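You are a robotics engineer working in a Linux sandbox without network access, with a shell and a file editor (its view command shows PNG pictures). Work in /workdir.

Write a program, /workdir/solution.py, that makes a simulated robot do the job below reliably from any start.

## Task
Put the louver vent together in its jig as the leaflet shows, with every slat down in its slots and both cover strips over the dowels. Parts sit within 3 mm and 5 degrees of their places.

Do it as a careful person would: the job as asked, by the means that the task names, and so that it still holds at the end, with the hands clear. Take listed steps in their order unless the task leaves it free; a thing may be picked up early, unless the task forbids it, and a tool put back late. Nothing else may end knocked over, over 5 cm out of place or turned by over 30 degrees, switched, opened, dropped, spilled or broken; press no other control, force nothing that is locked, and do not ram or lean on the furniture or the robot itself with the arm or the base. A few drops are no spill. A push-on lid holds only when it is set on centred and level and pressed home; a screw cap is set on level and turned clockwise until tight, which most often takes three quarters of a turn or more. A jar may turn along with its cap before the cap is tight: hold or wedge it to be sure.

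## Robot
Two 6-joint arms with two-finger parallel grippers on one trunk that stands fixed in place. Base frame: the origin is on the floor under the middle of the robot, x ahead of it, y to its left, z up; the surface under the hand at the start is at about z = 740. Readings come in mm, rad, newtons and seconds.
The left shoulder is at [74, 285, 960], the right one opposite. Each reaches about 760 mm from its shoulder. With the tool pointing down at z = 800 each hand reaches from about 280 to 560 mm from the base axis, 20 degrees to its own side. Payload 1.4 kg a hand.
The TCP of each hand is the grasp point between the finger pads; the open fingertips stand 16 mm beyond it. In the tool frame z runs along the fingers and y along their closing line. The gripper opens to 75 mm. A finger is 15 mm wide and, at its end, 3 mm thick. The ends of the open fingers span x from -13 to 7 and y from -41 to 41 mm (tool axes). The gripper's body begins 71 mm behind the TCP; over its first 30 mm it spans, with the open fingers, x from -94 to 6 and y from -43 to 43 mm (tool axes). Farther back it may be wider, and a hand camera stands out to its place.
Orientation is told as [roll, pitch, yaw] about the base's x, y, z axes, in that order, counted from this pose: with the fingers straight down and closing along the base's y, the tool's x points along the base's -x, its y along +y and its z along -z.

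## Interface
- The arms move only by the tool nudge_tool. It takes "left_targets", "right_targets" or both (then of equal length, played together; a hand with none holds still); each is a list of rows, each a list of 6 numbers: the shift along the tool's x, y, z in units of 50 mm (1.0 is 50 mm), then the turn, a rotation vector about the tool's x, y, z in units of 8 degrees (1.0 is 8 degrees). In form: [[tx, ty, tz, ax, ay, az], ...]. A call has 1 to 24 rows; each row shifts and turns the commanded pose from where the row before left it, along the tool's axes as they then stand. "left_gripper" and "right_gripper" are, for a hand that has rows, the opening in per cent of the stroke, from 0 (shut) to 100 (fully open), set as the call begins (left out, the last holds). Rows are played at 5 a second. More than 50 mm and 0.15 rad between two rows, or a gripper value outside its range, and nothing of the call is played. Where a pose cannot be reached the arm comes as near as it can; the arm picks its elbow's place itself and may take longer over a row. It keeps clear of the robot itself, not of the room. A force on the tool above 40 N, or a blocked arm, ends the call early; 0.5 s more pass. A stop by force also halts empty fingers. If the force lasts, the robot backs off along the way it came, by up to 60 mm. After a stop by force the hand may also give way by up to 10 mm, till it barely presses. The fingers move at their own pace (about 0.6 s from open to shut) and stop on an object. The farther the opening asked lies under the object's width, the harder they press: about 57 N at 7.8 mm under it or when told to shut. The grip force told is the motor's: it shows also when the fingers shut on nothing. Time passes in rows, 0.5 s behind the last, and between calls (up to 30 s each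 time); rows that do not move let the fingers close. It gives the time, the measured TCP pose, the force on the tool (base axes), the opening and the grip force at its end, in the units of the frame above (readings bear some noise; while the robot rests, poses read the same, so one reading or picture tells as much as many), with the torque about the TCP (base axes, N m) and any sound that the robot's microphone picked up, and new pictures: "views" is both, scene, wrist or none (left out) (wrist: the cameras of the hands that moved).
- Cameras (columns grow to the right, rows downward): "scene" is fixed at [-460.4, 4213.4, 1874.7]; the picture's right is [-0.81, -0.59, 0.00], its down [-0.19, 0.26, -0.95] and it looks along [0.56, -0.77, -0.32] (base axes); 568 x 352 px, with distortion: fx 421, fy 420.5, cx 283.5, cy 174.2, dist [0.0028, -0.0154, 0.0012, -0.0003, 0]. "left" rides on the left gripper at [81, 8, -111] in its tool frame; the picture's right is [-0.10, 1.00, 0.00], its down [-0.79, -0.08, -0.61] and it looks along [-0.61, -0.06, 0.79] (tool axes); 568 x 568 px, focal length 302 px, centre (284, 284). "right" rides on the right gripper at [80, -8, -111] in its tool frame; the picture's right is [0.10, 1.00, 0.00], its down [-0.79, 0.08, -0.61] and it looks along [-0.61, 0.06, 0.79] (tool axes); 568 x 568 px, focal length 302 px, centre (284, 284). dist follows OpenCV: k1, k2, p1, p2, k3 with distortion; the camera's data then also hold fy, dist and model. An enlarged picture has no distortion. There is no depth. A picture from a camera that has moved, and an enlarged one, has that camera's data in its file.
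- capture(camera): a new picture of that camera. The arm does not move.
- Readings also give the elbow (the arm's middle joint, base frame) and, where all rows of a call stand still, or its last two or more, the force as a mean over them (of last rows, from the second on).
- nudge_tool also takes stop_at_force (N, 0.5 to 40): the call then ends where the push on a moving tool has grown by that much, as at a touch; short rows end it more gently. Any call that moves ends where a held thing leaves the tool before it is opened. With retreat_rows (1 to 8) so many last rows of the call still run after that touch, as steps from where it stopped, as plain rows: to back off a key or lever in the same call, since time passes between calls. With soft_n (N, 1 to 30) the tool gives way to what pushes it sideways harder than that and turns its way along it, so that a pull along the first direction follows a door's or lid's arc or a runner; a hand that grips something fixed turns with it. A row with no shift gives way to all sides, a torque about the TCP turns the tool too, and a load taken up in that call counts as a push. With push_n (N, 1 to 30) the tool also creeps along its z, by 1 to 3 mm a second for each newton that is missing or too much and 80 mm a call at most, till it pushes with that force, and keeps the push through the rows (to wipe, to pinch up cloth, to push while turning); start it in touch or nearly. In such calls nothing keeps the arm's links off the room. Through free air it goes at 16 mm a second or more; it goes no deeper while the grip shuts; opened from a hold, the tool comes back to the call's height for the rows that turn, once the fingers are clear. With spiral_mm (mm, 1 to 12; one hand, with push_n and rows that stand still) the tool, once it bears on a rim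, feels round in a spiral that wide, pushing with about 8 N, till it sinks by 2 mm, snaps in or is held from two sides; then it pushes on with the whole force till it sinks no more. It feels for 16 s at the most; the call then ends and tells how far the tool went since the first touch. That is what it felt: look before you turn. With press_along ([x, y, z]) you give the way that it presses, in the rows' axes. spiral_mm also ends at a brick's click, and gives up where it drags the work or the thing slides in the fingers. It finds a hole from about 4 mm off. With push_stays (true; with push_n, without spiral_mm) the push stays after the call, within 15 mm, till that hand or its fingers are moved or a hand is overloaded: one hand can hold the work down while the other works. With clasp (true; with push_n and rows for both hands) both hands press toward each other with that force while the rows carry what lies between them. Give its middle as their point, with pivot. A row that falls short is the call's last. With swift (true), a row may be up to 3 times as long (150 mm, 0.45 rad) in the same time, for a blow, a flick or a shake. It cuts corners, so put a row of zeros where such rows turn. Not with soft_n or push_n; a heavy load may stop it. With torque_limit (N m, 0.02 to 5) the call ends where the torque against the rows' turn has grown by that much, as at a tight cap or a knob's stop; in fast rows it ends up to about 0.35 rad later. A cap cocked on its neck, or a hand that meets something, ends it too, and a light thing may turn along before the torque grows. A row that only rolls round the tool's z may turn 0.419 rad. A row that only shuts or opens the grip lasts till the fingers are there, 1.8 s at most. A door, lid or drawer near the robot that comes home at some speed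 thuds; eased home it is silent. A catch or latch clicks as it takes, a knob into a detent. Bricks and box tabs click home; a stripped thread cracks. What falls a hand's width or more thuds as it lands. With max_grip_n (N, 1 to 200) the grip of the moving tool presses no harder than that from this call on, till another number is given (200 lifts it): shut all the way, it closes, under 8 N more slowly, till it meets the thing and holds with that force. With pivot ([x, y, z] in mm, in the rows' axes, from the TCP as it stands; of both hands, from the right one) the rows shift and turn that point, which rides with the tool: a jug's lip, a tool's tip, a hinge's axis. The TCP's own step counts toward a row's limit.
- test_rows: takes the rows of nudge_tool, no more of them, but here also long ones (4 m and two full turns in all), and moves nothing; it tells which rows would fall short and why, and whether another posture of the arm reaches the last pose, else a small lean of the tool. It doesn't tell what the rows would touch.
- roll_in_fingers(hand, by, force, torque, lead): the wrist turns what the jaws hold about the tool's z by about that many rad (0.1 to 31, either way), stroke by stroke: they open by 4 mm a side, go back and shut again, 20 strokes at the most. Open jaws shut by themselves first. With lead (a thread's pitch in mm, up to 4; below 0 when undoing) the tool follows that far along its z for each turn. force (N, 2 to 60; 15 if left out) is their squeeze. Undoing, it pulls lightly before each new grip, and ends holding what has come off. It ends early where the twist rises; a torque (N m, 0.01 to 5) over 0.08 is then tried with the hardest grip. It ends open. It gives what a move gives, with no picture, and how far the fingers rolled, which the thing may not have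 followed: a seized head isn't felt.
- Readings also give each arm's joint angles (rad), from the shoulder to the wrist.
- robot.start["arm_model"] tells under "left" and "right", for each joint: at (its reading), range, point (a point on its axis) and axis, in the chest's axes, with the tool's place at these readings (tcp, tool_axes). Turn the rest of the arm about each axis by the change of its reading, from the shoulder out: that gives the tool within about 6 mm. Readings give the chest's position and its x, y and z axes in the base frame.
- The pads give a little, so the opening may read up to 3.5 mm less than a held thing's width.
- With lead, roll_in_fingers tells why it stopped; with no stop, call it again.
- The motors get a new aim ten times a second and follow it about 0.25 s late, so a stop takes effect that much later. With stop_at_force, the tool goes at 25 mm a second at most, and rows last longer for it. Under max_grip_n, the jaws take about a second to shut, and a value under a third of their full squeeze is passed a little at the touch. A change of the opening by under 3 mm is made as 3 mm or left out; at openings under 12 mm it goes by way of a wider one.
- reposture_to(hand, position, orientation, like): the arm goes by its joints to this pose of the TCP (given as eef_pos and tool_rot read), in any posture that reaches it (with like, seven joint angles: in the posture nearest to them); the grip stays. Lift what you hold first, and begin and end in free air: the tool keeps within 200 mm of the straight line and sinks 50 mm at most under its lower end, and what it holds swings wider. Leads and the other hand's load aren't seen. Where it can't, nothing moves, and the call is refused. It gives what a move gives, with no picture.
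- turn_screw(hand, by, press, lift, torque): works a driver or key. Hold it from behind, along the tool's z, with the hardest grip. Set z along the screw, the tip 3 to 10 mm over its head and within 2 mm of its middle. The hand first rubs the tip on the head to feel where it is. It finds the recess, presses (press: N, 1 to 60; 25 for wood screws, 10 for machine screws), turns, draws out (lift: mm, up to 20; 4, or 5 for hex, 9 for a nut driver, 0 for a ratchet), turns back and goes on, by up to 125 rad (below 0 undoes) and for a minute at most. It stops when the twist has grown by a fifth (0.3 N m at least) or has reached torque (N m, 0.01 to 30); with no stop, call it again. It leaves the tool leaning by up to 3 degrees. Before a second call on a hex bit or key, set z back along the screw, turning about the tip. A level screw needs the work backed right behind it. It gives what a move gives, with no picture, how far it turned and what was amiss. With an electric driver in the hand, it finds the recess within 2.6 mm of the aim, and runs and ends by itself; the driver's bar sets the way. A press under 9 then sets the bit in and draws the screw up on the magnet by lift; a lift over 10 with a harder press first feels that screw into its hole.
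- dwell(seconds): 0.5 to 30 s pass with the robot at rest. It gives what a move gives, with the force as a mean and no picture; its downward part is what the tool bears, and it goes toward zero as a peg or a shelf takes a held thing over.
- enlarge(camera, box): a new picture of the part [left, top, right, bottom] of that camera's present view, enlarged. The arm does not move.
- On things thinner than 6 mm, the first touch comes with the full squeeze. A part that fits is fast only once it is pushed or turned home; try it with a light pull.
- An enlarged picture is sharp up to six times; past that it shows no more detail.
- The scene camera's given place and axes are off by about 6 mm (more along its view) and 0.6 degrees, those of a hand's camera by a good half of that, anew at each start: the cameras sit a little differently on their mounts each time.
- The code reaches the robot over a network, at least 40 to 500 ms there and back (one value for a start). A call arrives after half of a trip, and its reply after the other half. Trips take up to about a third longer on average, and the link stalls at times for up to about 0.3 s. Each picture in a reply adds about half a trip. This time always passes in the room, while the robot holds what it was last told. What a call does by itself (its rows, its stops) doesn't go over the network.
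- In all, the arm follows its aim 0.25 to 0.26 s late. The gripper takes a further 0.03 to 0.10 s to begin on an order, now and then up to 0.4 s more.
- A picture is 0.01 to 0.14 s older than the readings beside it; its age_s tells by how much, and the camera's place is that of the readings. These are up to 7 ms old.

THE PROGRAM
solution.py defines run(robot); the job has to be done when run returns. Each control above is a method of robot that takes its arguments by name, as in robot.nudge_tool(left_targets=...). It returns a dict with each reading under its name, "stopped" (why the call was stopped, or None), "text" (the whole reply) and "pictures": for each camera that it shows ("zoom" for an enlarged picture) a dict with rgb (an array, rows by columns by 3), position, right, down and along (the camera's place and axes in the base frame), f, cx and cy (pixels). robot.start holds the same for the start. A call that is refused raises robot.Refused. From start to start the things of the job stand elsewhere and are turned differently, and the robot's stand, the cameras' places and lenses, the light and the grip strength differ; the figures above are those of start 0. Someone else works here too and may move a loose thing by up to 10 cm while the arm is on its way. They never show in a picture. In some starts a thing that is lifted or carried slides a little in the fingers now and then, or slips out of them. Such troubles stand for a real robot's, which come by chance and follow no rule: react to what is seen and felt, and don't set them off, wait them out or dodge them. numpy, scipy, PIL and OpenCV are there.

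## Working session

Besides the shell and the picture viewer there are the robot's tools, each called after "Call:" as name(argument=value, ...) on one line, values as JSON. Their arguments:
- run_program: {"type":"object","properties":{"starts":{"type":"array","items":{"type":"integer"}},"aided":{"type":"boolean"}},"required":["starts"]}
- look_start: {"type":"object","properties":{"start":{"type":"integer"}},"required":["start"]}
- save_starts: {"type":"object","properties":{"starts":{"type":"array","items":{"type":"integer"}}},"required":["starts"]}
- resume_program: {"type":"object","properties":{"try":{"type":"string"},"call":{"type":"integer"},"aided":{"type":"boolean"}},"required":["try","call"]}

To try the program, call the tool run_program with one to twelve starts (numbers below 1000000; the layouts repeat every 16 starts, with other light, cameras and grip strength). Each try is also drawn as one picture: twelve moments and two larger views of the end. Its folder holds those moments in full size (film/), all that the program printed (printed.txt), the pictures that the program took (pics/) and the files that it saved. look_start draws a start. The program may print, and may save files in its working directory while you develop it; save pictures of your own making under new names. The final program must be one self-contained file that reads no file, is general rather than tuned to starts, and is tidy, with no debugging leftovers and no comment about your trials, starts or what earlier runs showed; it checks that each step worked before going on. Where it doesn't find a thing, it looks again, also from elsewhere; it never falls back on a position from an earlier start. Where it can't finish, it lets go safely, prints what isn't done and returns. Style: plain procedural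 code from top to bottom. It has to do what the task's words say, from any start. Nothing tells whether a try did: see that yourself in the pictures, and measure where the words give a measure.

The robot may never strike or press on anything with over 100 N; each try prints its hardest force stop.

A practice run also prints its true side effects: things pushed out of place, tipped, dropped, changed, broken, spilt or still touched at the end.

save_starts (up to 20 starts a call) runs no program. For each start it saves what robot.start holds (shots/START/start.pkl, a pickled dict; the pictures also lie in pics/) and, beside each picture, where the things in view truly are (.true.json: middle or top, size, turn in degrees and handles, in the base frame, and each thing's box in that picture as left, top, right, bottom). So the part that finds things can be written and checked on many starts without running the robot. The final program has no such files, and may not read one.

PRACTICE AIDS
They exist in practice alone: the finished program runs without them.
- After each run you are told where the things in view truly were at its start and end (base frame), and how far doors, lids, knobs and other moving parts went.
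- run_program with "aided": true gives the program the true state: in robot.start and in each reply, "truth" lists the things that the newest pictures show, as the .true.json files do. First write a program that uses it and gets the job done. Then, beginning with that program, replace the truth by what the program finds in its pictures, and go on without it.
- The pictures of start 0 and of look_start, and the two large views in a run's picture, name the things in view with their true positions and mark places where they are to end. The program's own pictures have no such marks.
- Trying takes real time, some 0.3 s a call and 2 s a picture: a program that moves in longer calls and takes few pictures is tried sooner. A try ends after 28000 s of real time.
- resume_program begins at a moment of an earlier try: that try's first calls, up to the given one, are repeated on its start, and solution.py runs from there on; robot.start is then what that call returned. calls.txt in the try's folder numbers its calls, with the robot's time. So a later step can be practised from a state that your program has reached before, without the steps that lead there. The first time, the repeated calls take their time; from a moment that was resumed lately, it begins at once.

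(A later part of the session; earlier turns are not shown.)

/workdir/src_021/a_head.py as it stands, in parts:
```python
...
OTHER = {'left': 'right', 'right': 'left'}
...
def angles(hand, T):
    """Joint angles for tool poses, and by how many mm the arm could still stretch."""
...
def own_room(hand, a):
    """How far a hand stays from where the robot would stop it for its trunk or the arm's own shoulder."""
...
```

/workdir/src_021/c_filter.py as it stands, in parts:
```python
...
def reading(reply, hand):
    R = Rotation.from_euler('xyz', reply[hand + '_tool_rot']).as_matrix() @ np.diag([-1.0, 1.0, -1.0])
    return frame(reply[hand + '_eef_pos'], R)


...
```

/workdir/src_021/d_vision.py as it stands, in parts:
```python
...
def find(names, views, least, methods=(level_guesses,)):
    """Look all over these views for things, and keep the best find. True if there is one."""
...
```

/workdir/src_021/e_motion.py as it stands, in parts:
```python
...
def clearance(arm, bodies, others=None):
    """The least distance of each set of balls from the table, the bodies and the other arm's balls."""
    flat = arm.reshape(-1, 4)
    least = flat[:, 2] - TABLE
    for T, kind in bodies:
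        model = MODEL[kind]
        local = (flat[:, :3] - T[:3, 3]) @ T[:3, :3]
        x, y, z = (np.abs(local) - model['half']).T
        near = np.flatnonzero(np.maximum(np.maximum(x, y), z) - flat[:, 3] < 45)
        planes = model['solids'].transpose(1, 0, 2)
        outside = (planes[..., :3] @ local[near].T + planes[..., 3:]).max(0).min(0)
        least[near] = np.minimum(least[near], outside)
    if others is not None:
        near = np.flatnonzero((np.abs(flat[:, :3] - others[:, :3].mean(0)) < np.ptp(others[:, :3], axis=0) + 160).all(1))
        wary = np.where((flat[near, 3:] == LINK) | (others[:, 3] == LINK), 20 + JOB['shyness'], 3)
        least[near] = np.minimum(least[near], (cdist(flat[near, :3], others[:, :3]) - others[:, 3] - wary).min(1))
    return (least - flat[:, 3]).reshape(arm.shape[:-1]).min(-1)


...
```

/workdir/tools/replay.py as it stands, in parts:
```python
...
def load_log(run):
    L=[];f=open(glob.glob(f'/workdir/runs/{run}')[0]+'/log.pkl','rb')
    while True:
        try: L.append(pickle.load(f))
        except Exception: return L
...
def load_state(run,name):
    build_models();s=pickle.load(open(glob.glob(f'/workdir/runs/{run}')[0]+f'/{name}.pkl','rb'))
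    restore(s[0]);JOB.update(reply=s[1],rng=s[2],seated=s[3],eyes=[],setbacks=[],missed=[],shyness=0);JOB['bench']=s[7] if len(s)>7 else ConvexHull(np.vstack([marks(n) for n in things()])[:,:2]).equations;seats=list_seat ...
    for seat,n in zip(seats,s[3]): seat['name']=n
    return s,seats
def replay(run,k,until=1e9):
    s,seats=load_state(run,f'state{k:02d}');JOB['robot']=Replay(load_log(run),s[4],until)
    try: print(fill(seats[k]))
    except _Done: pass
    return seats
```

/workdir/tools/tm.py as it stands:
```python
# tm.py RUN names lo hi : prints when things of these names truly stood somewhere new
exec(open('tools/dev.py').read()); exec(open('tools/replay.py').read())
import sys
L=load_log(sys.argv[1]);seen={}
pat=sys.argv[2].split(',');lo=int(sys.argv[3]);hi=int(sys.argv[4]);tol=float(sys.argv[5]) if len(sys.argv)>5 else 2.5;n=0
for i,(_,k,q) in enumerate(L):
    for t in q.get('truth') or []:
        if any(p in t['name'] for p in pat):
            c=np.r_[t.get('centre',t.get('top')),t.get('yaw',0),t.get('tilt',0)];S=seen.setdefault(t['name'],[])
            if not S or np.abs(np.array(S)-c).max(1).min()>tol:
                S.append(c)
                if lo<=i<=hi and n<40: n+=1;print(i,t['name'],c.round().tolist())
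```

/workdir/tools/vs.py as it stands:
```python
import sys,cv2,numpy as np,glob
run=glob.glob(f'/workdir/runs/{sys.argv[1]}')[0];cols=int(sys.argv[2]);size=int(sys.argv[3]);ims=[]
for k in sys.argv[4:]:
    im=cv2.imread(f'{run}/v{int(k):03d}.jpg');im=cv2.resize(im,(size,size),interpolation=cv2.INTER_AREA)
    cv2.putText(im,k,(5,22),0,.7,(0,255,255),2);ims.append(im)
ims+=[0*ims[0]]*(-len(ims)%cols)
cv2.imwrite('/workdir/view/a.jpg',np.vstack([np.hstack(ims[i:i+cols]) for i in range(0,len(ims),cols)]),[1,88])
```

View /workdir/view/a.jpg

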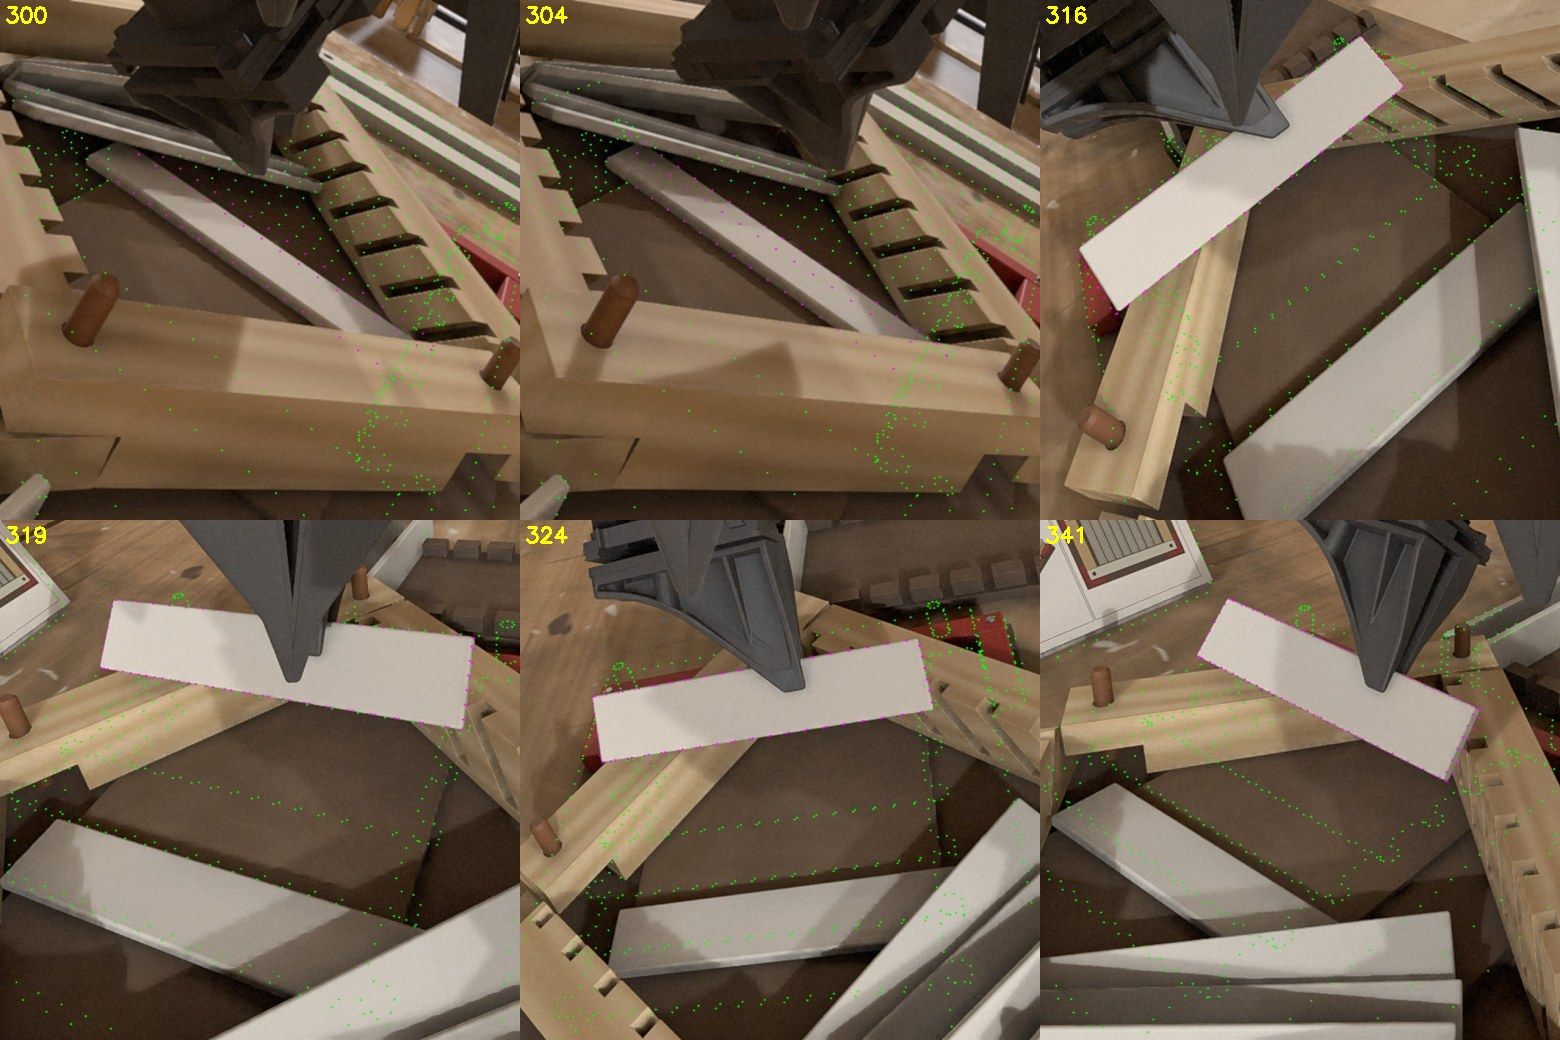

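```bash
cd /workdir; for r in 107 100; do echo == $r; grep -n 'SEAT 4\|SEAT 5\|SEAT 6\|SEAT 7' runs/021_start$r/trace.txt | head; done;  awk '/SEAT 4 /{p=1} p' runs/021_start107/trace.txt | cut -c1-170 | grep -v 'settle\|  off' | tail -32; awk '/SEAT 4 /{p=1} p' runs/021_start100/trace.txt | cut -c1-170 | grep -v 'settle' | tail -78
```

```text
== 107
120:[287] SEAT 4 far left dowel t=774 cpu=41
146:[353] SEAT 5 near left dowel t=967 cpu=45
181:[476] SEAT 6 far right dowel t=1247 cpu=57
== 100
128:[356] SEAT 4 far left dowel t=834 cpu=55
175:[470] SEAT 5 near left dowel t=1124 cpu=66
253:[759] SEAT 6 far right dowel t=1676 cpu=97
275:[808] SEAT 7 near right dowel t=1819 cpu=99
[354] LEG dowel 2 right cost 8.5 tip [15.4  0.  -2.6] z [-0.87, 0.0, -0.5] open 30 askew 0 lift 0.0 rel 26
[358]   refit dowel 2 True v [76] moved [ 0.  -0.  -0.  -0.  -0.1  0.1] tally [18, 22, 5, 6]
[362]   grip r 0 -> 8.5 56.0N
[363]   DROP dowel 2 ['glide', 'g', 'take', 'g'] [ 458.2 -414.4  796.5]
[365] SETBACK in glide : the arm was stopped
[367]   search ['dowel 2']
[376]   find ['dowel 2'] False [] v 77 78
[381]   find ['dowel 2'] False [] v 77 79
[385]   find ['dowel 2'] False [] v 77 80
[386]   park ['left']
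[430]   find ['dowel 2'] True [('dowel 2', [410.0, -409.0, 782.0], -38)] v 77 93
[431] LEG dowel 2 right cost 8.6 tip [15.4  0.  -2.6] z [-0.87, 0.0, -0.5] open 30 askew 0 lift 0.0 rel 26
[435]   refit dowel 2 True v [95] moved [ 0.4 -0.2  1.   0.1  0.   0. ] tally [20, 28, 1, 6]
[438]   grip r 0 -> 8.5 55.9N
[441] LEG dowel 2 right cost 7.6 tip [15.4  0.  -2.6] z [-0.87, 0.0, -0.5] lift 0.0 rel 24
[453]   refit dowel 2 True v [97, 99] moved [-7.8 -0.1 -2.6 -0.  -0.2 -0. ] tally [22, 26, 6, 6] [20, 21, 6, 6]
[469]   grip r 24 -> 24.4 0.0N
[476]   refit dowel 2 True v [101, 103] moved [-0.4 -0.5  0.3  0.  -0.1 -1. ] tally [10, 12, 5, 6] [10, 12, 6, 9]
[476] SEAT 6 far right dowel t=1247 cpu=57
[477] LEG dowel 3 right cost 1.9 tip [15.   0.  -0.8] z [-0.97, 0.0, -0.26] open 30 askew 0 lift 0.0 rel 26
[482]   refit dowel 3 False v [105] moved [0. 0. 0. 0. 0. 0.] tally [1, 28, 0, 4]
[486]   refit dowel 3 False v [107] moved [0. 0. 0. 0. 0. 0.] tally [2, 22, 2, 6]
[486] SETBACK in take : the dowel 3 was not where it had been
[487]   search ['block']
[495]   find ['block'] False [] v 108 109
[499]   find ['block'] False [] v 108 110
[504]   find ['block'] False [] v 108 111
[505]   park ['left']
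[548]   find ['block'] False [] v 108 124
[551]   park ['left']
[553]   park ['right']
[554] END 6 t=1365 cpu=65 rss=521
[645]   refit dowel 1 True v [166] moved [ 0.4 -0.  -1.1  0.   0.3  0. ] tally [21, 31, 1, 4]
[652]   grip l 0 -> 8.4 55.7N
[653]   grip r 28 -> 28.4 0.1N
[655] LEG dowel 1 left cost 0.2 tip [15.  0.  1.] z [-1.0, 0.0, 0.0] lift 0.0 rel 24
[660] SETBACK in glide : the arm was stopped
[662]   search ['dowel 1']
[670]   find ['dowel 1'] False [] v 167 168
[675]   find ['dowel 1'] False [] v 167 169
[680]   find ['dowel 1'] True [('dowel 1', [405.0, 358.0, 748.0], -138)] v 167 170
[681]   off [ 18.2 101.   -5.1 -25.6  63.  -62.1] F 
[681] LEG dowel 1 left cost 67.4 tip [17.  0. -4.] z [-0.0, 0.0, -1.0] open 30 askew 0 stop [414.3  58.3 891.8] aloft True
[686]   refit dowel 1 True v [172] moved [-1.7  1.8 -2.6 -0.1 -0.2  0.5] tally [26, 30, 7, 8]
[690]   grip l 0 -> 8.5 56.6N
[693] LEG dowel 1 right cost 20.2 tip [15.4  0.  -2.6] z [-0.87, 0.0, -0.5] open 30 askew 0 stop [ 460.4 -141.5  928.5] aloft True
[697]   refit dowel 1 True v [174] moved [-0.5 -0.  -1.4 -0.  -0.7  0. ] tally [11, 20, 6, 6]
[701]   grip r 0 -> 8.4 56.2N
[702]   grip l 28 -> 28.6 0.2N
[704] LEG dowel 1 right cost 11.2 tip [15.4  0.  -2.6] z [-0.87, 0.0, -0.5] stop [419.9  -6.6 912.8] aloft True
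[709] LEG dowel 1 left cost 5.7 tip [15.  0.  1.] z [-1.0, 0.0, 0.0] open 30 askew 0 lift 0.0 rel 26
[714]   refit dowel 1 True v [176] moved [-0.1 -0.1  0.3 -0.   0.5  0. ] tally [27, 35, 0, 0]
[717]   grip l 0 -> 8.4 55.7N
[718]   grip r 28 -> 28.4 0.1N
[720] LEG dowel 1 left cost 0.2 tip [15.  0.  1.] z [-1.0, 0.0, 0.0] lift 0.0 rel 24
[730]   refit dowel 1 True v [178, 180] moved [-1.   0.1  1.  -0.  -0.3 -0. ] tally [16, 20, 4, 6] [14, 18, 3, 3]
[735]   off [ 0.1  0.6 36.1 -0.2  0.6 36.1] F [0.8, -0.4, 1.1]
[736]   off [ 0.2  0.6 34.3  0.1  0.3 34.3] F [1.6, 0.5, 4.3]
[737]   off [ 0.   0.5 34.8  0.   0.3 34.8] F [0.9, -0.2, 0.5]
[738]   off [-0.1  1.7 31.6  0.1  1.4 31.6] F [0.0, 0.1, 7.2]
[739]   off [-0.2  1.  32.1  0.1  0.9 32.1] F [-0.3, 0.1, 0.0]
[740]   off [-0.1  2.2 28.1  0.1  1.8 28.1] F [0.5, 0.4, 11.8]
[741]   off [-0.3  0.9 29.8 -0.3  0.8 29.8] F [-0.1, -0.4, -0.1]
[742]   off [-1.   2.5 18.1 -0.5  2.  18.1] F [0.1, -1.4, 10.5]
[743]   off [-0.4  0.9 20.  -0.4  0.7 20. ] F [-0.7, 0.3, 0.0]
[744]   off [-0.7  1.2  7.7 -0.7  0.8  7.7] F [0.9, -0.2, 14.1]
[745]   off [-0.1  0.9 10.2  0.1  0.8 10.2] F [0.0, -0.2, 0.4]
[746]   off [-1.1  1.8 -1.9 -0.8  1.2 -1.9] F [0.1, -0.1, 19.1]
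[747]   off [0.4 0.4 1.8 0.4 0.1 1.8] F [0.7, -0.8, -1.0]
[748]   off [-3.5  2.4 -3.7 -2.8  1.9 -3.7] F [-0.2, -0.1, 26.5]
[749]   off [-0.2  1.   1.9 -0.1  1.   1.9] F [0.9, 0.1, -0.5]
[750]   off [-4.   1.1 -4.8 -3.2  0.7 -4.9] F [-0.1, 0.6, 28.7]
[751]   off [-0.2  0.7  0.3 -0.2  0.6  0.3] F [1.3, -0.1, 0.3]
[752]   grip l 24 -> 24.4 0.1N
[759]   refit dowel 1 True v [182, 184] moved [-0.4 -0.   0.1  0.  -0.1 -0.3] tally [10, 12, 5, 6] [18, 23, 0, 0]
[759]   off [-0.   0.1 -0.4 -0.1 -0.2 -0.4] F 
[759] SEAT 6 far right dowel t=1676 cpu=97
[760] LEG dowel 2 right cost 18.4 tip [16.3  0.  -4.2] z [-0.71, 0.0, -0.71] open 30 askew 0 lift 0.0 rel 26
[764]   refit dowel 2 True v [186] moved [-0.  0.  0. -0.  0. -0.] tally [20, 22, 4, 6]
[769]   grip r 0 -> 8.5 56.1N
[772] LEG dowel 2 right cost 16.1 tip [16.3  0.  -4.2] z [-0.71, 0.0, -0.71] lift 0.0 rel 24
[783]   refit dowel 2 True v [188, 190] moved [ 0.4 -0.2 -1.5 -0.1 -0.1  0.2] tally [15, 18, 4, 4] [16, 18, 5, 6]
[788]   off [ 0.6  0.1 36.7  0.3 -0.1 36.7] F [0.3, 0.5, 0.9]
[789]   off [-1.2 -0.4 33.9 -0.9 -0.2 33.9] F [0.5, 0.2, 3.8]
[790]   off [-0.5 -0.2 34.8 -0.6 -0.3 34.8] F [-0.8, -0.5, 0.7]
[791]   off [-2.2 -1.6 30.6 -1.5 -1.2 30.6] F [-1.1, -0.4, 7.9]
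[792]   off [-0.5 -0.2 32.7 -0.1 -0.2 32.7] F [0.3, -0.2, 1.1]
[793]   off [-4.7 -2.5 25.7 -3.5 -1.5 25.7] F [-0.1, 0.7, 12.4]
[794]   off [-0.6 -1.  29.5 -0.5 -0.7 29.5] F [-2.1, -1.0, -0.1]
[796]   off [-6.4 -3.  13.2 -4.7 -2.4 13.2] F [1.0, 0.0, 14.2]
[797]   off [-0.6 -0.4 17.6 -0.4 -0.5 17.6] F [-0.1, 0.5, 1.0]
[799]   off [-6.8 -4.6 -5.8 -4.8 -4.2 -5.8] F [1.6, 0.4, 16.0]
[800]   off [-0.5 -0.3 -0.1  0.1 -0.6 -0.1] F [0.0, -0.2, 1.7]
[801]   grip r 24 -> 24.6 0.1N
[808]   refit dowel 2 True v [192, 194] moved [-0.2 -0.2 -0.3 -0.   0.  -0.1] tally [9, 12, 4, 6] [9, 12, 5, 6]
[808]   off [ 0.3 -0.2 -0.2  0.3 -0.3 -0.2] F 
[808] SEAT 7 near right dowel t=1819 cpu=99
[809] LEG dowel 3 right cost 0.5 tip [15.  0.  1.] z [-1.0, 0.0, 0.0] open 30 askew 0 lift 0.0 rel 26
[814]   refit dowel 3 False v [196] moved [0. 0. 0. 0. 0. 0.] tally [5, 33, 0, 0]
[818]   refit dowel 3 False v [198] moved [0. 0. 0. 0. 0. 0.] tally [1, 22, 1, 6]
[818] SETBACK in take : the dowel 3 was not where it had been
[819]   search ['block']
[826]   find ['block'] False [] v 199 200
[831]   find ['block'] False [] v 199 201
[835]   find ['block'] False [] v 199 202
[836]   park ['left']
[881]   find ['block'] False [] v 199 215
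[884]   park ['left']
[886]   park ['right']
[888] END 7 t=1932 cpu=107 rss=455
```

```bash
cd /workdir; python3 tools/tm.py 021_start100 dowel,block 0 900 12 | head -40; awk '/SEAT 4 /{p=1} p' runs/021_start100/trace.txt | cut -c1-170 | grep -v 'settle\|refit' | head -62
```

```text
0 dowel [360.0, -331.0, 774.0, -96.0, 0.0]
0 dowel [404.0, -336.0, 774.0, -96.0, 0.0]
26 dowel block [427.0, -338.0, 751.0, -96.0, 0.0]
35 dowel [449.0, -341.0, 774.0, -96.0, 0.0]
89 dowel [494.0, -345.0, 774.0, -96.0, 0.0]
370 dowel [359.0, -333.0, 804.0, -96.0, 0.0]
371 dowel [359.0, -332.0, 830.0, -96.0, 0.0]
372 dowel [361.0, -317.0, 767.0, 167.0, 90.0]
406 dowel [402.0, -334.0, 802.0, -97.0, 1.0]
407 dowel [404.0, -334.0, 842.0, -97.0, 2.0]
411 dowel [497.0, -163.0, 925.0, -154.0, 90.0]
428 dowel [662.0, 120.0, 837.0, -162.0, 149.0]
429 dowel [608.0, 270.0, 838.0, -172.0, 171.0]
440 dowel [596.0, 268.0, 819.0, -175.0, 179.0]
454 dowel [580.0, 274.0, 819.0, 175.0, 163.0]
455 dowel [534.0, 280.0, 795.0, -43.0, 90.0]
494 dowel [548.0, 257.0, 795.0, 21.0, 90.0]
633 dowel [492.0, -344.0, 801.0, -97.0, 0.0]
634 dowel [493.0, -344.0, 839.0, -97.0, 0.0]
636 dowel [494.0, -168.0, 876.0, -47.0, 71.0]
637 dowel [433.0, -133.0, 925.0, -10.0, 87.0]
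656 dowel [516.0, 146.0, 859.0, -177.0, 148.0]
657 dowel [408.0, 264.0, 835.0, -150.0, 180.0]
659 dowel [404.0, 354.0, 745.0, 131.0, 90.0]
691 dowel [403.0, 355.0, 773.0, 132.0, 90.0]
692 dowel [401.0, 354.0, 812.0, 133.0, 90.0]
705 dowel [449.0, 183.0, 856.0, 126.0, 144.0]
706 dowel [414.0, -9.0, 914.0, 16.0, 83.0]
729 dowel [407.0, 269.0, 834.0, -180.0, 1.0]
732 dowel [408.0, 268.0, 822.0, 180.0, 0.0]
735 dowel [408.0, 269.0, 817.0, -180.0, 0.0]
742 dowel [408.0, 270.0, 800.0, -180.0, 0.0]
745 dowel [408.0, 269.0, 791.0, 180.0, 0.0]
746 dowel [408.0, 269.0, 781.0, -180.0, 0.0]
770 dowel [445.0, -341.0, 801.0, -96.0, 0.0]
771 dowel [446.0, -341.0, 841.0, -96.0, 1.0]
773 dowel [606.0, -124.0, 849.0, -70.0, 0.0]
774 dowel [611.0, -32.0, 834.0, -60.0, 0.0]
785 dowel [609.0, -31.0, 819.0, -61.0, 0.0]
795 dowel [610.0, -30.0, 799.0, -60.0, 0.0]
[356] SEAT 4 far left dowel t=834 cpu=55
[357] LEG dowel 4 left cost 13.0 tip [17.6  0.  -5.6] z [-0.5, 0.0, -0.87] open 30 askew 0 lift 0.0 rel 26
[357]   park ['right']
[369]   grip l 0 -> 8.4 56.0N
[371]   DROP dowel 4 ['glide', 'g', 'take', 'g'] [ 371.6 -328.5  832.5]
[373] SETBACK in glide : the arm was stopped
[375]   search ['dowel 4']
[383]   find ['dowel 4'] False [] v 97 98
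[387]   find ['dowel 4'] False [] v 97 99
[391]   find ['dowel 4'] True [('dowel 4', [416.0, -323.0, 775.0], 76)] v 97 100
[392]   off [-205.  -594.4   -6.4 -207.4 -603.6   -7.2] F 
[392] LEG dowel 4 right cost 17.3 tip [15.4  0.  -2.6] z [-0.87, 0.0, -0.5] open 30 askew 0 stop [435.3 -35.6 901.4] aloft True
[405]   grip r 0 -> 8.4 55.8N
[408] LEG dowel 4 right cost 16.6 tip [15.4  0.  -2.6] z [-0.87, 0.0, -0.5] stop [ 509.6 -151.7  927.6] aloft True
[408]   park ['left']
[416] LEG dowel 4 left cost 10.6 tip [15.4  0.  -2.6] z [-0.87, 0.0, -0.5] open 30 askew 0 lift 0.0 rel 26
[424]   grip l 0 -> 8.4 56.0N
[425]   grip r 28 -> 28.3 0.1N
[427] LEG dowel 4 left cost 4.5 tip [15.4  0.  -2.6] z [-0.87, 0.0, -0.5] lift 0.0 rel 24
[444]   off [-17.5   0.8  33.  -15.2   0.2  33. ] F [0.4, -1.0, 17.0]
[445]   off [-18.8   0.9  31.7 -16.4   0.5  31.6] F [-0.6, -0.5, 21.4]
[446]   off [-21.6   1.4  29.  -18.5   0.8  29. ] F [-0.5, -1.8, 17.9]
[447]   off [-21.8   1.   26.7 -18.5   0.7  26.6] F [-1.6, -0.4, 27.0]
[448]   off [-18.2   1.6  32.  -15.8   1.2  31.9] F [0.4, -1.2, 18.2]
[449]   off [-24.7   0.9  22.9 -20.6   0.8  22.7] F [-1.3, -0.9, 30.1]
[450]   off [-17.5   1.3  32.1 -15.3   0.8  32. ] F [-0.2, 0.0, 19.7]
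[451]   off [-25.1   1.1  21.7 -20.8   1.   21.5] F [-1.2, -1.0, 33.6]
[452]   off [-21.    1.6  28.9 -17.9   1.1  28.8] F [-0.1, -0.9, 18.3]
[453]   STOPPED stopped in row 10 (left hand): the force on the tool passed its limit at 43 N (the readings are from after the stop); the commanded pose is now the measur
[453] SETBACK in glide : the arm was stopped
[454]   grip l 24 -> 24.5 0.0N
[469]   STOPPED stopped in row 4 (left hand): the force on the tool passed its limit at 40 N (the readings are from after the stop); the commanded pose is now the measure
[469] SETBACK in go : the arm was stopped
[470]   off [ 0.   0.1  0.   0.   0.1 -0. ] F 
[470] SEAT 5 near left dowel t=1124 cpu=66
[471] LEG dowel 3 right cost 10.6 tip [15.  0.  1.] z [-1.0, 0.0, 0.0] open 30 askew 0 stop [450.4 -37.1 914.3] aloft True
[479] SETBACK in take : the dowel 3 was not where it had been
[480]   search ['block']
[488]   find ['block'] False [] v 123 124
[492]   find ['block'] False [] v 123 125
[497]   find ['block'] False [] v 123 126
[498]   park ['left']
[543]   find ['block'] True [('block', [436.0, -332.0, 751.0], 174)] v 123 139
[544] LEG dowel 3 right cost 12.6 tip [16.4  0.   4.4] z [-0.87, 0.0, 0.5] open 30 askew 0 stop [481.2 -69.6 919.7] aloft True
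[553] SETBACK in take : the dowel 3 was not where it had been
[554]   search ['block']
[563]   find ['block'] False [] v 144 145
[567]   find ['block'] False [] v 144 146
[572]   find ['block'] False [] v 144 147
[573]   park ['left']
[618]   find ['block'] True [('block', [435.0, -332.0, 751.0], 174)] v 144 160
[619] LEG dowel 1 right cost 11.6 tip [16.4  0.   4.4] z [-0.87, 0.0, 0.5] open 30 askew 0 stop [405.9  65.  925. ] aloft True
[632]   grip r 0 -> 8.4 56.1N
[635] LEG dowel 1 right cost 10.1 tip [16.4  0.   4.4] z [-0.87, 0.0, 0.5] stop [ 441.9 -128.9  928.3] aloft True
[640] LEG dowel 1 left cost 6.6 tip [15.  0.  1.] z [-1.0, 0.0, 0.0] open 30 askew 0 lift 0.0 rel 26
[652]   grip l 0 -> 8.4 55.7N
[653]   grip r 28 -> 28.4 0.1N
[655] LEG dowel 1 left cost 0.2 tip [15.  0.  1.] z [-1.0, 0.0, 0.0] lift 0.0 rel 24
[660] SETBACK in glide : the arm was stopped
[662]   search ['dowel 1']
[670]   find ['dowel 1'] False [] v 167 168
[675]   find ['dowel 1'] False [] v 167 169
```

```bash
cd /workdir; awk -F'[][]' '$2>=426 && $2<=446' runs/021_start100/trace.txt | cut -c1-200; python3 tools/vs.py 021_start100 3 520 112 114 116 118
```

```text
[427] LEG dowel 4 left cost 4.5 tip [15.4  0.  -2.6] z [-0.87, 0.0, -0.5] lift 0.0 rel 24
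[432]   settle l 3 [ 2.2 -0.4  2.9  0.   0.1  0.1]
[439]   refit dowel 4 True v [108, 110] moved [-3.5 -0.   0.4  0.  -8.6 -0.1] tally [16, 20, 2, 2] [20, 22, 5, 5]
[443]   settle l 4 [12.5 10.9  4.1 -1.4  1.1  0.3]
[444]   off [-17.5   0.8  33.  -15.2   0.2  33. ] F [0.4, -1.0, 17.0]
[445]   off [-18.8   0.9  31.7 -16.4   0.5  31.6] F [-0.6, -0.5, 21.4]
[446]   off [-21.6   1.4  29.  -18.5   0.8  29. ] F [-0.5, -1.8, 17.9]
```

```bash
cd /workdir; python3 tools/vs.py 021_start100 2 600 108 110; cat > /tmp/t2.py <<'E'
exec(open('tools/dev.py').read()); exec(open('tools/replay.py').read())
import sys
L=load_log(sys.argv[1]);h=sys.argv[2]
for i in range(int(sys.argv[3]),int(sys.argv[4])+1):
    n,k,q=L[i]
    if n in('capture','enlarge'):continue
    print(i,n,len(k.get(h+'_targets',[])),q[h+'_eef_pos'],q[h+'_wrist_force'],q[h+'_width'],np.round(q[h+'_joint angles'],2).tolist(),(q['stopped'] or '')[:150])
E
cp /tmp/t2.py tools/rd.py; python3 tools/rd.py 021_start100 left 427 444
```

```text
427 dwell 0 [488.0, -135.0, 921.6] [-0.5, 0.0, 0.1] 8.3 [0.7, 0.84, 0.0, 1.88, -1.06, 1.5, 1.75] 
428 nudge_tool 24 [651.3, 130.2, 859.1] [-0.1, -1.4, 0.1] 8.3 [0.3, 0.94, 0.0, 1.09, 0.46, 1.87, 1.14] 
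429 nudge_tool 13 [605.8, 272.0, 865.0] [-1.8, 0.0, -0.7] 8.3 [0.11, 1.04, 0.0, 0.73, 1.05, 1.95, 0.8] 
430 nudge_tool 14 [607.5, 269.0, 865.5] [-1.2, 0.5, 0.1] 8.3 [0.11, 1.04, 0.0, 0.73, 1.05, 1.94, 0.8] 
431 nudge_tool 14 [604.2, 269.2, 858.6] [-0.1, -0.1, 0.5] 8.3 [0.12, 1.03, 0.0, 0.78, 1.01, 1.96, 0.81] 
432 nudge_tool 14 [607.0, 268.1, 857.5] [1.1, -0.4, 0.2] 8.3 [0.12, 1.04, 0.0, 0.76, 1.02, 1.95, 0.81] 
433 nudge_tool 0 [607.0, 268.2, 857.6] [1.2, 0.7, 0.2] 8.3 [0.12, 1.04, 0.0, 0.76, 1.02, 1.95, 0.81] 
434 dwell 0 [607.0, 268.2, 857.7] [1.3, 0.7, 0.5] 8.3 [0.12, 1.04, 0.0, 0.76, 1.02, 1.95, 0.81] 
437 dwell 0 [607.0, 268.2, 857.7] [0.7, -0.1, 0.5] 8.3 [0.12, 1.04, 0.0, 0.76, 1.02, 1.95, 0.81] 
440 nudge_tool 19 [596.8, 272.8, 847.1] [1.1, -0.3, 3.0] 8.3 [0.07, 1.25, 0.0, 0.37, 1.32, 1.82, 0.79] 
441 nudge_tool 15 [596.0, 273.0, 847.0] [0.8, -1.2, 4.2] 8.3 [0.07, 1.25, 0.0, 0.36, 1.33, 1.82, 0.8] 
442 nudge_tool 16 [595.6, 272.4, 846.3] [-0.6, -0.5, 5.3] 8.3 [0.07, 1.22, 0.0, 0.42, 1.29, 1.83, 0.8] 
443 nudge_tool 16 [594.4, 273.3, 844.7] [0.5, -1.4, 10.0] 8.3 [0.07, 1.24, 0.0, 0.4, 1.31, 1.83, 0.8] 
444 nudge_tool 22 [594.0, 273.0, 844.1] [0.4, -1.0, 17.0] 8.3 [0.07, 1.27, 0.0, 0.34, 1.35, 1.83, 0.8] 
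```

View /workdir/view/a.jpg

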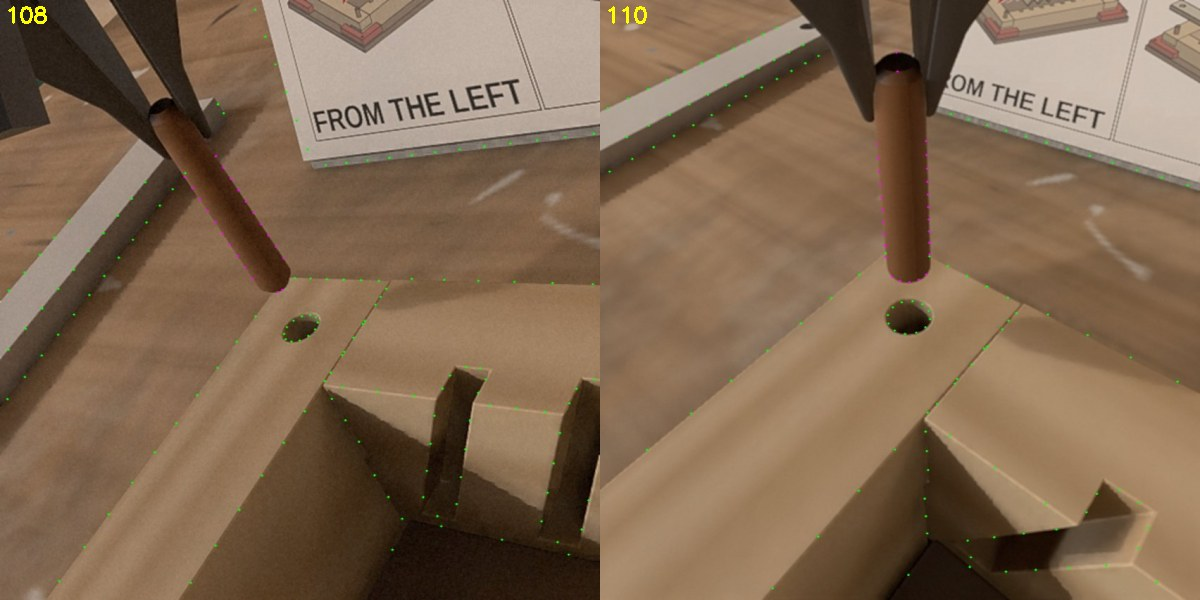

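```bash
cd /workdir; awk -F'[][]' '$2>=575 && $2<=640' runs/021_start99/trace.txt | cut -c1-260 | head -50; python3 tools/rd.py 021_start99 right 612 632
```

```text
[578]   refit dowel 1 True v [126, 128] moved [-0.1  0.  -0.5  0.  -0.2 -0.7] tally [10, 12, 5, 6] [17, 23, 0, 0]
[578]   off [ 0.6  0.3 -0.1  0.4 -0.4 -0.1] F 
[578] SEAT 8 slat 1 from the left t=1543 cpu=57
[579] LEG slat 8 right cost 0.5 tip [-0.6  0.   8.8] z [0.41, 0.0, -0.91] open 26 askew 0 lift 1.5 rel 22
[583]   refit slat 8 True v [130] moved [-0. -0.  0. -0.  0. -0.] tally [38, 42, 2, 2]
[588]   refit slat 8 True v [132] moved [-0. -0.  0. -0.  0.  0.] tally [26, 38, 21, 22]
[592]   settle r 2 [-0.7  0.9 -0.2 -0.   0.2 -0.2]
[594]   grip r 0 -> 5.1 55.0N
[597] LEG slat 8 right cost 0.0 tip [-0.6  0.   8.8] z [0.41, 0.0, -0.91] lift 1.5 rel 21
[598]   DROP slat 8 ['go', 'g', 'put_in', 'g'] [ 458.3 -161.9  865.2]
[600] SETBACK in go : the arm was stopped
[602]   search ['slat 8']
[611]   find ['slat 8'] True [('slat 8', [443.0, -159.0, 791.0], -117)] v 133 134
[612]   off [ -21.3 -304.9  274.3 -122.6 -175.7  173.6] F 
[612] LEG slat 8 right cost 12.5 tip [22.   1.8 -0. ] z [0.0, 1.0, -0.0] open 56 askew 0 stop [ 427.  -147.2  883.4] aloft True
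[616]   refit slat 8 True v [136] moved [-0.1 -0.1 -0.8  0.5 -0.2 -0.1] tally [31, 34, 4, 6]
[617]   settle r 1 [ 0.1 -0.9 -1.1  0.1 -0.1  0.2]
[619]   grip r 0 -> 34.7 55.0N
[622] LEG slat 8 left cost 6.6 tip [-23.4   0.    8.8] z [0.41, 0.0, -0.91] open 26 askew 0 lift 1.5 rel 22
[624]   TEXT left hand out of reach, approached as far as the arm can: row 4 (row 4: the arm would meet the robot's body; short by 3.0 mm and 0.052 rad)
[624] SETBACK in go : the arm was stopped
[625] LEG slat 8 left cost 6.8 tip [-23.4   0.    8.8] z [0.41, 0.0, -0.91] open 26 askew 0 lift 1.5 rel 22
[629]   refit slat 8 True v [138] moved [-0.2 -1.1 -0.  -1.   0.1  0.2] tally [31, 48, 2, 4]
[631]   TEXT left hand out of reach, approached as far as the arm can: row 2 (row 2: the arm would meet the robot's body; short by 4.0 mm and 0.052 rad)
[631] SETBACK in glide : the arm was stopped
[632] LEG slat 8 left cost 6.7 tip [-46.1   0.    8.8] z [0.41, 0.0, -0.91] open 26 askew 0 lift 1.5 rel 22
[633]   TEXT left hand out of reach, approached as far as the arm can: row 1 (row 1: the arm would meet the robot's body; short by 11.0 mm and 0.087 rad)
[633] SETBACK in go : the arm was stopped
[634] LEG slat 8 left cost 6.6 tip [-12.    0.    8.8] z [0.41, 0.0, -0.91] open 26 askew 0 lift 1.5 rel 22
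[635]   TEXT left hand out of reach, approached as far as the arm can: row 1 (row 1: the arm would meet the robot's body; short by 10.0 mm and 0.105 rad)
[635] SETBACK in go : the arm was stopped
[636] LEG slat 8 left cost 7.2 tip [-46.1   0.    8.8] z [0.41, 0.0, -0.91] open 26 askew 0 lift 1.5 rel 22
[637]   TEXT left hand out of reach, approached as far as the arm can: row 1 (row 1: the arm would meet the robot's body; short by 11.0 mm and 0.105 rad)
[637] SETBACK in go : the arm was stopped
[638] LEG slat 8 left cost 7.1 tip [22.1  0.  10. ] z [0.57, 0.0, -0.82] open 26 askew 0 lift 1.5 rel 22
[639]   TEXT left hand out of reach, approached as far as the arm can: row 1 (row 1: the arm would meet the robot's body; short by 7.0 mm and 0.07 rad)
[639] SETBACK in go : the arm was stopped
[640] LEG slat 8 left cost 7.7 tip [-46.1   0.    8.8] z [0.41, 0.0, -0.91] open 26 askew 0 lift 1.5 rel 22
612 dwell 0 [332.7, -174.4, 1003.5] [-0.1, -0.2, 0.1] 0.0 [0.47, 0.12, 0.0, 1.58, 1.28, 1.76, 0.43] 
613 nudge_tool 19 [448.9, -131.0, 877.3] [-0.1, 0.5, 0.4] 56.6 [0.44, 0.85, 0.0, 1.03, 1.31, 1.47, -0.7] 
614 dwell 0 [448.9, -131.0, 877.2] [0.4, 0.2, -0.3] 56.6 [0.44, 0.85, 0.0, 1.03, 1.31, 1.47, -0.7] 
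617 nudge_tool 18 [448.3, -132.5, 833.6] [0.6, 0.5, -0.6] 56.6 [0.43, 0.86, 0.0, 1.18, 1.14, 1.47, -0.7] 
618 nudge_tool 14 [446.5, -131.3, 801.9] [-0.7, 0.5, -0.5] 56.6 [0.44, 0.9, 0.0, 1.24, 1.04, 1.46, -0.7] 
619 nudge_tool 5 [447.4, -131.1, 802.3] [-0.7, 0.3, -0.2] 34.7 [0.44, 0.9, 0.0, 1.24, 1.04, 1.47, -0.7] 
620 nudge_tool 14 [447.2, -131.3, 829.5] [-0.1, 0.2, -0.6] 34.7 [0.44, 0.86, 0.0, 1.19, 1.12, 1.47, -0.7] 
621 nudge_tool 7 [445.5, -133.2, 865.8] [0.5, -0.4, -1.2] 34.7 [0.44, 0.83, 0.0, 1.11, 1.25, 1.47, -0.7] 
622 dwell 0 [445.5, -133.2, 865.9] [-0.6, 0.6, -0.8] 34.7 [0.44, 0.83, 0.0, 1.11, 1.25, 1.47, -0.7] 
623 nudge_tool 0 [445.9, -132.8, 866.5] [0.0, 0.0, 0.1] 34.7 [0.44, 0.83, 0.0, 1.1, 1.25, 1.47, -0.7] 
624 nudge_tool 0 [445.9, -132.8, 866.6] [-0.1, 0.7, -0.4] 34.7 [0.44, 0.83, 0.0, 1.1, 1.25, 1.47, -0.7] 
625 dwell 0 [445.9, -132.8, 866.6] [0.8, 0.8, -0.1] 34.7 [0.44, 0.83, 0.0, 1.1, 1.25, 1.47, -0.7] 
626 nudge_tool 0 [446.0, -132.7, 866.7] [0.5, -0.1, -0.4] 34.7 [0.44, 0.83, 0.0, 1.1, 1.25, 1.47, -0.7] 
627 dwell 0 [446.0, -132.7, 866.8] [0.0, 0.1, 0.2] 34.7 [0.44, 0.83, 0.0, 1.1, 1.25, 1.47, -0.7] 
630 nudge_tool 0 [446.1, -132.7, 866.9] [-0.2, 0.3, -0.7] 34.7 [0.44, 0.83, 0.0, 1.1, 1.25, 1.47, -0.7] 
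631 nudge_tool 0 [446.2, -132.7, 867.0] [-0.8, 0.4, -0.8] 34.7 [0.44, 0.83, 0.0, 1.1, 1.25, 1.47, -0.7] 
632 dwell 0 [446.2, -132.7, 867.0] [0.1, -0.2, -0.5] 34.7 [0.44, 0.83, 0.0, 1.1, 1.25, 1.47, -0.7] 
```

```bash
cd /workdir; python3 tools/rd.py 021_start99 left 622 640; cat > /tmp/t3.py <<'E'
exec(open('tools/dev.py').read()); exec(open('tools/replay.py').read())
import glob
np.set_printoptions(precision=1,suppress=True,linewidth=200)
s,seats=load_state('021_start99','state08')
for run in sorted(glob.glob('runs/02*')+glob.glob('runs/019*')):
    L=load_log(run[5:])
    for i,(n,k,q) in enumerate(L):
        if "robot's body" in q['text'] or 'other arm' in q['text']:
            l=[l for l in q['text'].split('\n') if "robot's body" in l or 'other arm' in l][0]
            h='left' if 'left_targets' in k else 'right'
            T=reading(q,h);a=angles(h,T)[0]
            print(run[5:],i,h,l[l.find('(row'):][:75],T[:3,3],T[:3,2].round(2).tolist(),'own',own_room(h,a).round(),'other',reading(q,OTHER[h])[:3,3])
E
python3 /tmp/t3.py | cut -c1-250 | head -30
```

```text
622 dwell 0 [320.3, 57.7, 932.8] [-0.4, 0.1, -0.1] 0.0 [0.74, -0.22, 0.0, 2.45, 0.04, 1.39, -0.62] 
623 nudge_tool 24 [362.9, -155.9, 869.7] [-0.4, 1.9, 1.6] 26.1 [1.22, 0.79, 0.0, 1.96, -0.82, 2.65, 1.47] 
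624 nudge_tool 7 [350.2, -162.4, 861.3] [-0.9, 0.3, -0.4] 26.1 [1.27, 0.9, 0.0, 1.91, -0.91, 2.8, 1.71] 
625 dwell 0 [350.2, -162.5, 861.3] [-0.4, 0.4, 0.3] 26.1 [1.27, 0.9, 0.0, 1.91, -0.91, 2.8, 1.71] 
626 nudge_tool 7 [350.3, -164.5, 862.7] [0.4, 0.1, 0.5] 26.1 [1.28, 0.91, 0.0, 1.9, -0.91, 2.81, 1.71] 
627 dwell 0 [350.3, -164.5, 862.7] [0.1, 1.0, 1.0] 26.1 [1.28, 0.91, 0.0, 1.9, -0.91, 2.81, 1.71] 
630 nudge_tool 17 [388.3, -166.2, 854.0] [0.8, -1.8, -0.6] 26.1 [1.19, 0.98, 0.0, 1.83, -1.0, 2.72, 1.62] 
631 nudge_tool 15 [387.7, -166.5, 857.4] [0.5, -0.4, 0.2] 26.1 [1.2, 0.99, 0.0, 1.83, -1.02, 2.73, 1.64] 
632 dwell 0 [387.7, -166.5, 857.4] [0.8, -0.4, -0.4] 26.1 [1.2, 0.99, 0.0, 1.83, -1.02, 2.73, 1.64] 
633 nudge_tool 8 [387.6, -166.5, 857.4] [0.5, 0.2, 1.4] 26.1 [1.2, 0.99, 0.0, 1.83, -1.02, 2.73, 1.64] 
634 dwell 0 [387.6, -166.5, 857.3] [-0.4, 0.0, 1.2] 26.1 [1.2, 0.99, 0.0, 1.83, -1.02, 2.73, 1.64] 
635 nudge_tool 8 [387.6, -166.5, 857.2] [0.5, -0.5, 0.0] 26.1 [1.2, 0.99, 0.0, 1.83, -1.02, 2.73, 1.64] 
636 dwell 0 [387.5, -166.5, 857.2] [0.5, -0.3, 0.9] 26.1 [1.2, 0.99, 0.0, 1.83, -1.02, 2.73, 1.64] 
637 nudge_tool 8 [387.5, -166.4, 857.1] [-1.4, -0.1, 0.3] 26.1 [1.2, 0.99, 0.0, 1.83, -1.02, 2.73, 1.64] 
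638 dwell 0 [387.5, -166.4, 857.1] [-0.5, -0.1, 0.1] 26.1 [1.2, 0.99, 0.0, 1.83, -1.03, 2.73, 1.64] 
639 nudge_tool 24 [387.4, -166.4, 856.9] [-0.3, -0.1, 1.0] 26.1 [1.2, 0.99, 0.0, 1.83, -1.03, 2.73, 1.64] 
640 dwell 0 [387.4, -166.4, 856.9] [0.4, -0.4, 0.4] 26.1 [1.2, 0.99, 0.0, 1.83, -1.03, 2.73, 1.64] 
019_start1 743 right (row 7: the arm would meet the robot's body; short by 1.0 mm and 0.052 rad) [ 215.  -262.1  850.8] [-0.08, 0.32, -0.95] own -18.0 other [328.1  34.3 873.4]
020_start104 715 right (row 4: the arm would meet the robot's body; short by 3.0 mm and 0.0 rad) [ 199.1 -257.6  803.6] [-0.08, -0.21, -0.98] own 11.0 other [353.4  29.2 922.3]
020_start104 717 right (row 1: the arm would meet the robot's body; short by 5.0 mm and 0.0 rad) [ 196.5 -257.2  805.3] [-0.08, -0.21, -0.98] own 10.0 other [353.4  29.2 922.3]
020_start105 420 left (row 24: the arm would meet the other arm; short by 15.0 mm and 0.017 rad) [ 343.5    5.4 1039.3] [0.45, -0.65, -0.61] own 170.0 other [ 314.  -126.9  866.8]
020_start96 133 right e [385.8 -81.5 946.6] [0.39, 0.31, -0.87] own 145.0 other [365.6 113.1 851.8]
020_start96 135 right (row 2: the arm would meet the other arm; short by 5.0 mm and 0.017 rad) [386.6 -82.5 946.6] [0.39, 0.31, -0.87] own 145.0 other [365.6 113.1 851.9]
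020_start96 137 right (row 2: the arm would meet the other arm; short by 5.0 mm and 0.052 rad) [386.7 -82.5 946.7] [0.39, 0.31, -0.87] own 145.0 other [365.6 113.1 851.9]
020_start96 139 right (row 2: the arm would meet the other arm; short by 5.0 mm and 0.052 rad) [386.8 -82.5 946.7] [0.39, 0.31, -0.87] own 145.0 other [365.6 113.1 851.9]
020_start96 141 right (row 1: the arm would meet the other arm; short by 3.0 mm and 0.017 rad) [386.9 -82.5 946.8] [0.39, 0.31, -0.87] own 145.0 other [365.6 113.1 851.9]
020_start96 143 right (row 2: the arm would meet the other arm; short by 6.0 mm and 0.052 rad) [386.8 -82.3 946.9] [0.39, 0.31, -0.87] own 145.0 other [365.6 113.1 851.9]
020_start96 145 right (row 2: the arm would meet the other arm; short by 5.0 mm and 0.017 rad) [390.  -84.3 946.6] [0.38, 0.31, -0.87] own 146.0 other [365.6 113.1 851.9]
020_start96 147 right (row 2: the arm would meet the other arm; short by 6.0 mm and 0.017 rad) [391.3 -84.9 946. ] [0.38, 0.31, -0.87] own 147.0 other [365.6 113.1 851.9]
020_start96 149 right (row 1: the arm would meet the other arm; short by 3.0 mm and 0.017 rad) [391.4 -84.9 946.1] [0.38, 0.31, -0.87] own 147.0 other [365.6 113.2 851.9]
020_start96 151 right (row 1: the arm would meet the other arm; short by 3.0 mm and 0.017 rad) [391.5 -84.9 946.1] [0.38, 0.31, -0.87] own 147.0 other [365.6 113.2 851.9]
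020_start96 153 right (row 2: the arm would meet the other arm; short by 4.0 mm and 0.017 rad) [397.1 -88.2 945.2] [0.37, 0.31, -0.88] own 150.0 other [365.6 113.2 851.9]
021_start97 1207 right (row 17: the arm would meet the robot's body; short by 5.0 mm and 0.087 rad [ 188.8 -254.1  845.1] [-0.16, 0.11, -0.98] own 13.0 other [339.1  42.4 857. ]
021_start99 624 left (row 4: the arm would meet the robot's body; short by 3.0 mm and 0.052 rad) [ 350.2 -162.4  861.3] [0.99, -0.03, -0.11] own 45.0 other [ 445.9 -132.8  866.6]
021_start99 631 left (row 2: the arm would meet the robot's body; short by 4.0 mm and 0.052 rad) [ 387.7 -166.5  857.4] [1.0, -0.03, -0.09] own 81.0 other [ 446.2 -132.7  867. ]
021_start99 633 left (row 1: the arm would meet the robot's body; short by 11.0 mm and 0.087 rad [ 387.6 -166.5  857.4] [1.0, -0.03, -0.09] own 81.0 other [ 446.2 -132.6  867. ]
021_start99 635 left (row 1: the arm would meet the robot's body; short by 10.0 mm and 0.105 rad [ 387.6 -166.5  857.2] [1.0, -0.03, -0.09] own 81.0 other [ 446.2 -132.5  867.1]
021_start99 637 left (row 1: the arm would meet the robot's body; short by 11.0 mm and 0.105 rad [ 387.5 -166.4  857.1] [1.0, -0.03, -0.09] own 81.0 other [ 446.2 -132.5  867.2]
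021_start99 639 left (row 1: the arm would meet the robot's body; short by 7.0 mm and 0.07 rad) [ 387.4 -166.4  856.9] [1.0, -0.03, -0.09] own 81.0 other [ 446.3 -132.5  867.3]
021_start99 641 left (row 1: the arm would meet the robot's body; short by 12.0 mm and 0.105 rad [ 387.3 -166.3  856.8] [1.0, -0.03, -0.09] own 81.0 other [ 446.3 -132.5  867.4]
021_start99 643 left (row 1: the arm would meet the robot's body; short by 7.0 mm and 0.07 rad) [ 387.2 -166.3  856.7] [1.0, -0.03, -0.09] own 81.0 other [ 446.4 -132.5  867.5]
021_start99 645 left (row 1: the arm would meet the robot's body; short by 12.0 mm and 0.105 rad [ 387.1 -166.3  856.6] [1.0, -0.03, -0.09] own 81.0 other [ 446.4 -132.4  867.6]
021_start99 647 left (row 1: the arm would meet the robot's body; short by 6.0 mm and 0.07 rad) [ 387.1 -166.3  856.4] [1.0, -0.03, -0.09] own 81.0 other [ 446.6 -132.5  867.7]
021_start99 649 left (row 1: the arm would meet the robot's body; short by 9.0 mm and 0.105 rad) [ 387.  -166.2  856.4] [1.0, -0.03, -0.09] own 81.0 other [ 446.6 -132.5  867.7]
021_start99 651 left (row 1: the arm would meet the robot's body; short by 9.0 mm and 0.105 rad) [ 387.  -166.2  856.3] [1.0, -0.03, -0.09] own 81.0 other [ 446.6 -132.5  867.8]
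021_start99 653 left (row 1: the arm would meet the robot's body; short by 10.0 mm and 0.105 rad [ 387.  -166.2  856.3] [1.0, -0.03, -0.09] own 81.0 other [ 446.6 -132.5  867.8]
021_start99 655 left (row 1: the arm would meet the robot's body; short by 7.0 mm and 0.07 rad) [ 386.9 -166.2  856.2] [1.0, -0.03, -0.09] own 80.0 other [ 446.7 -132.5  867.9]
```

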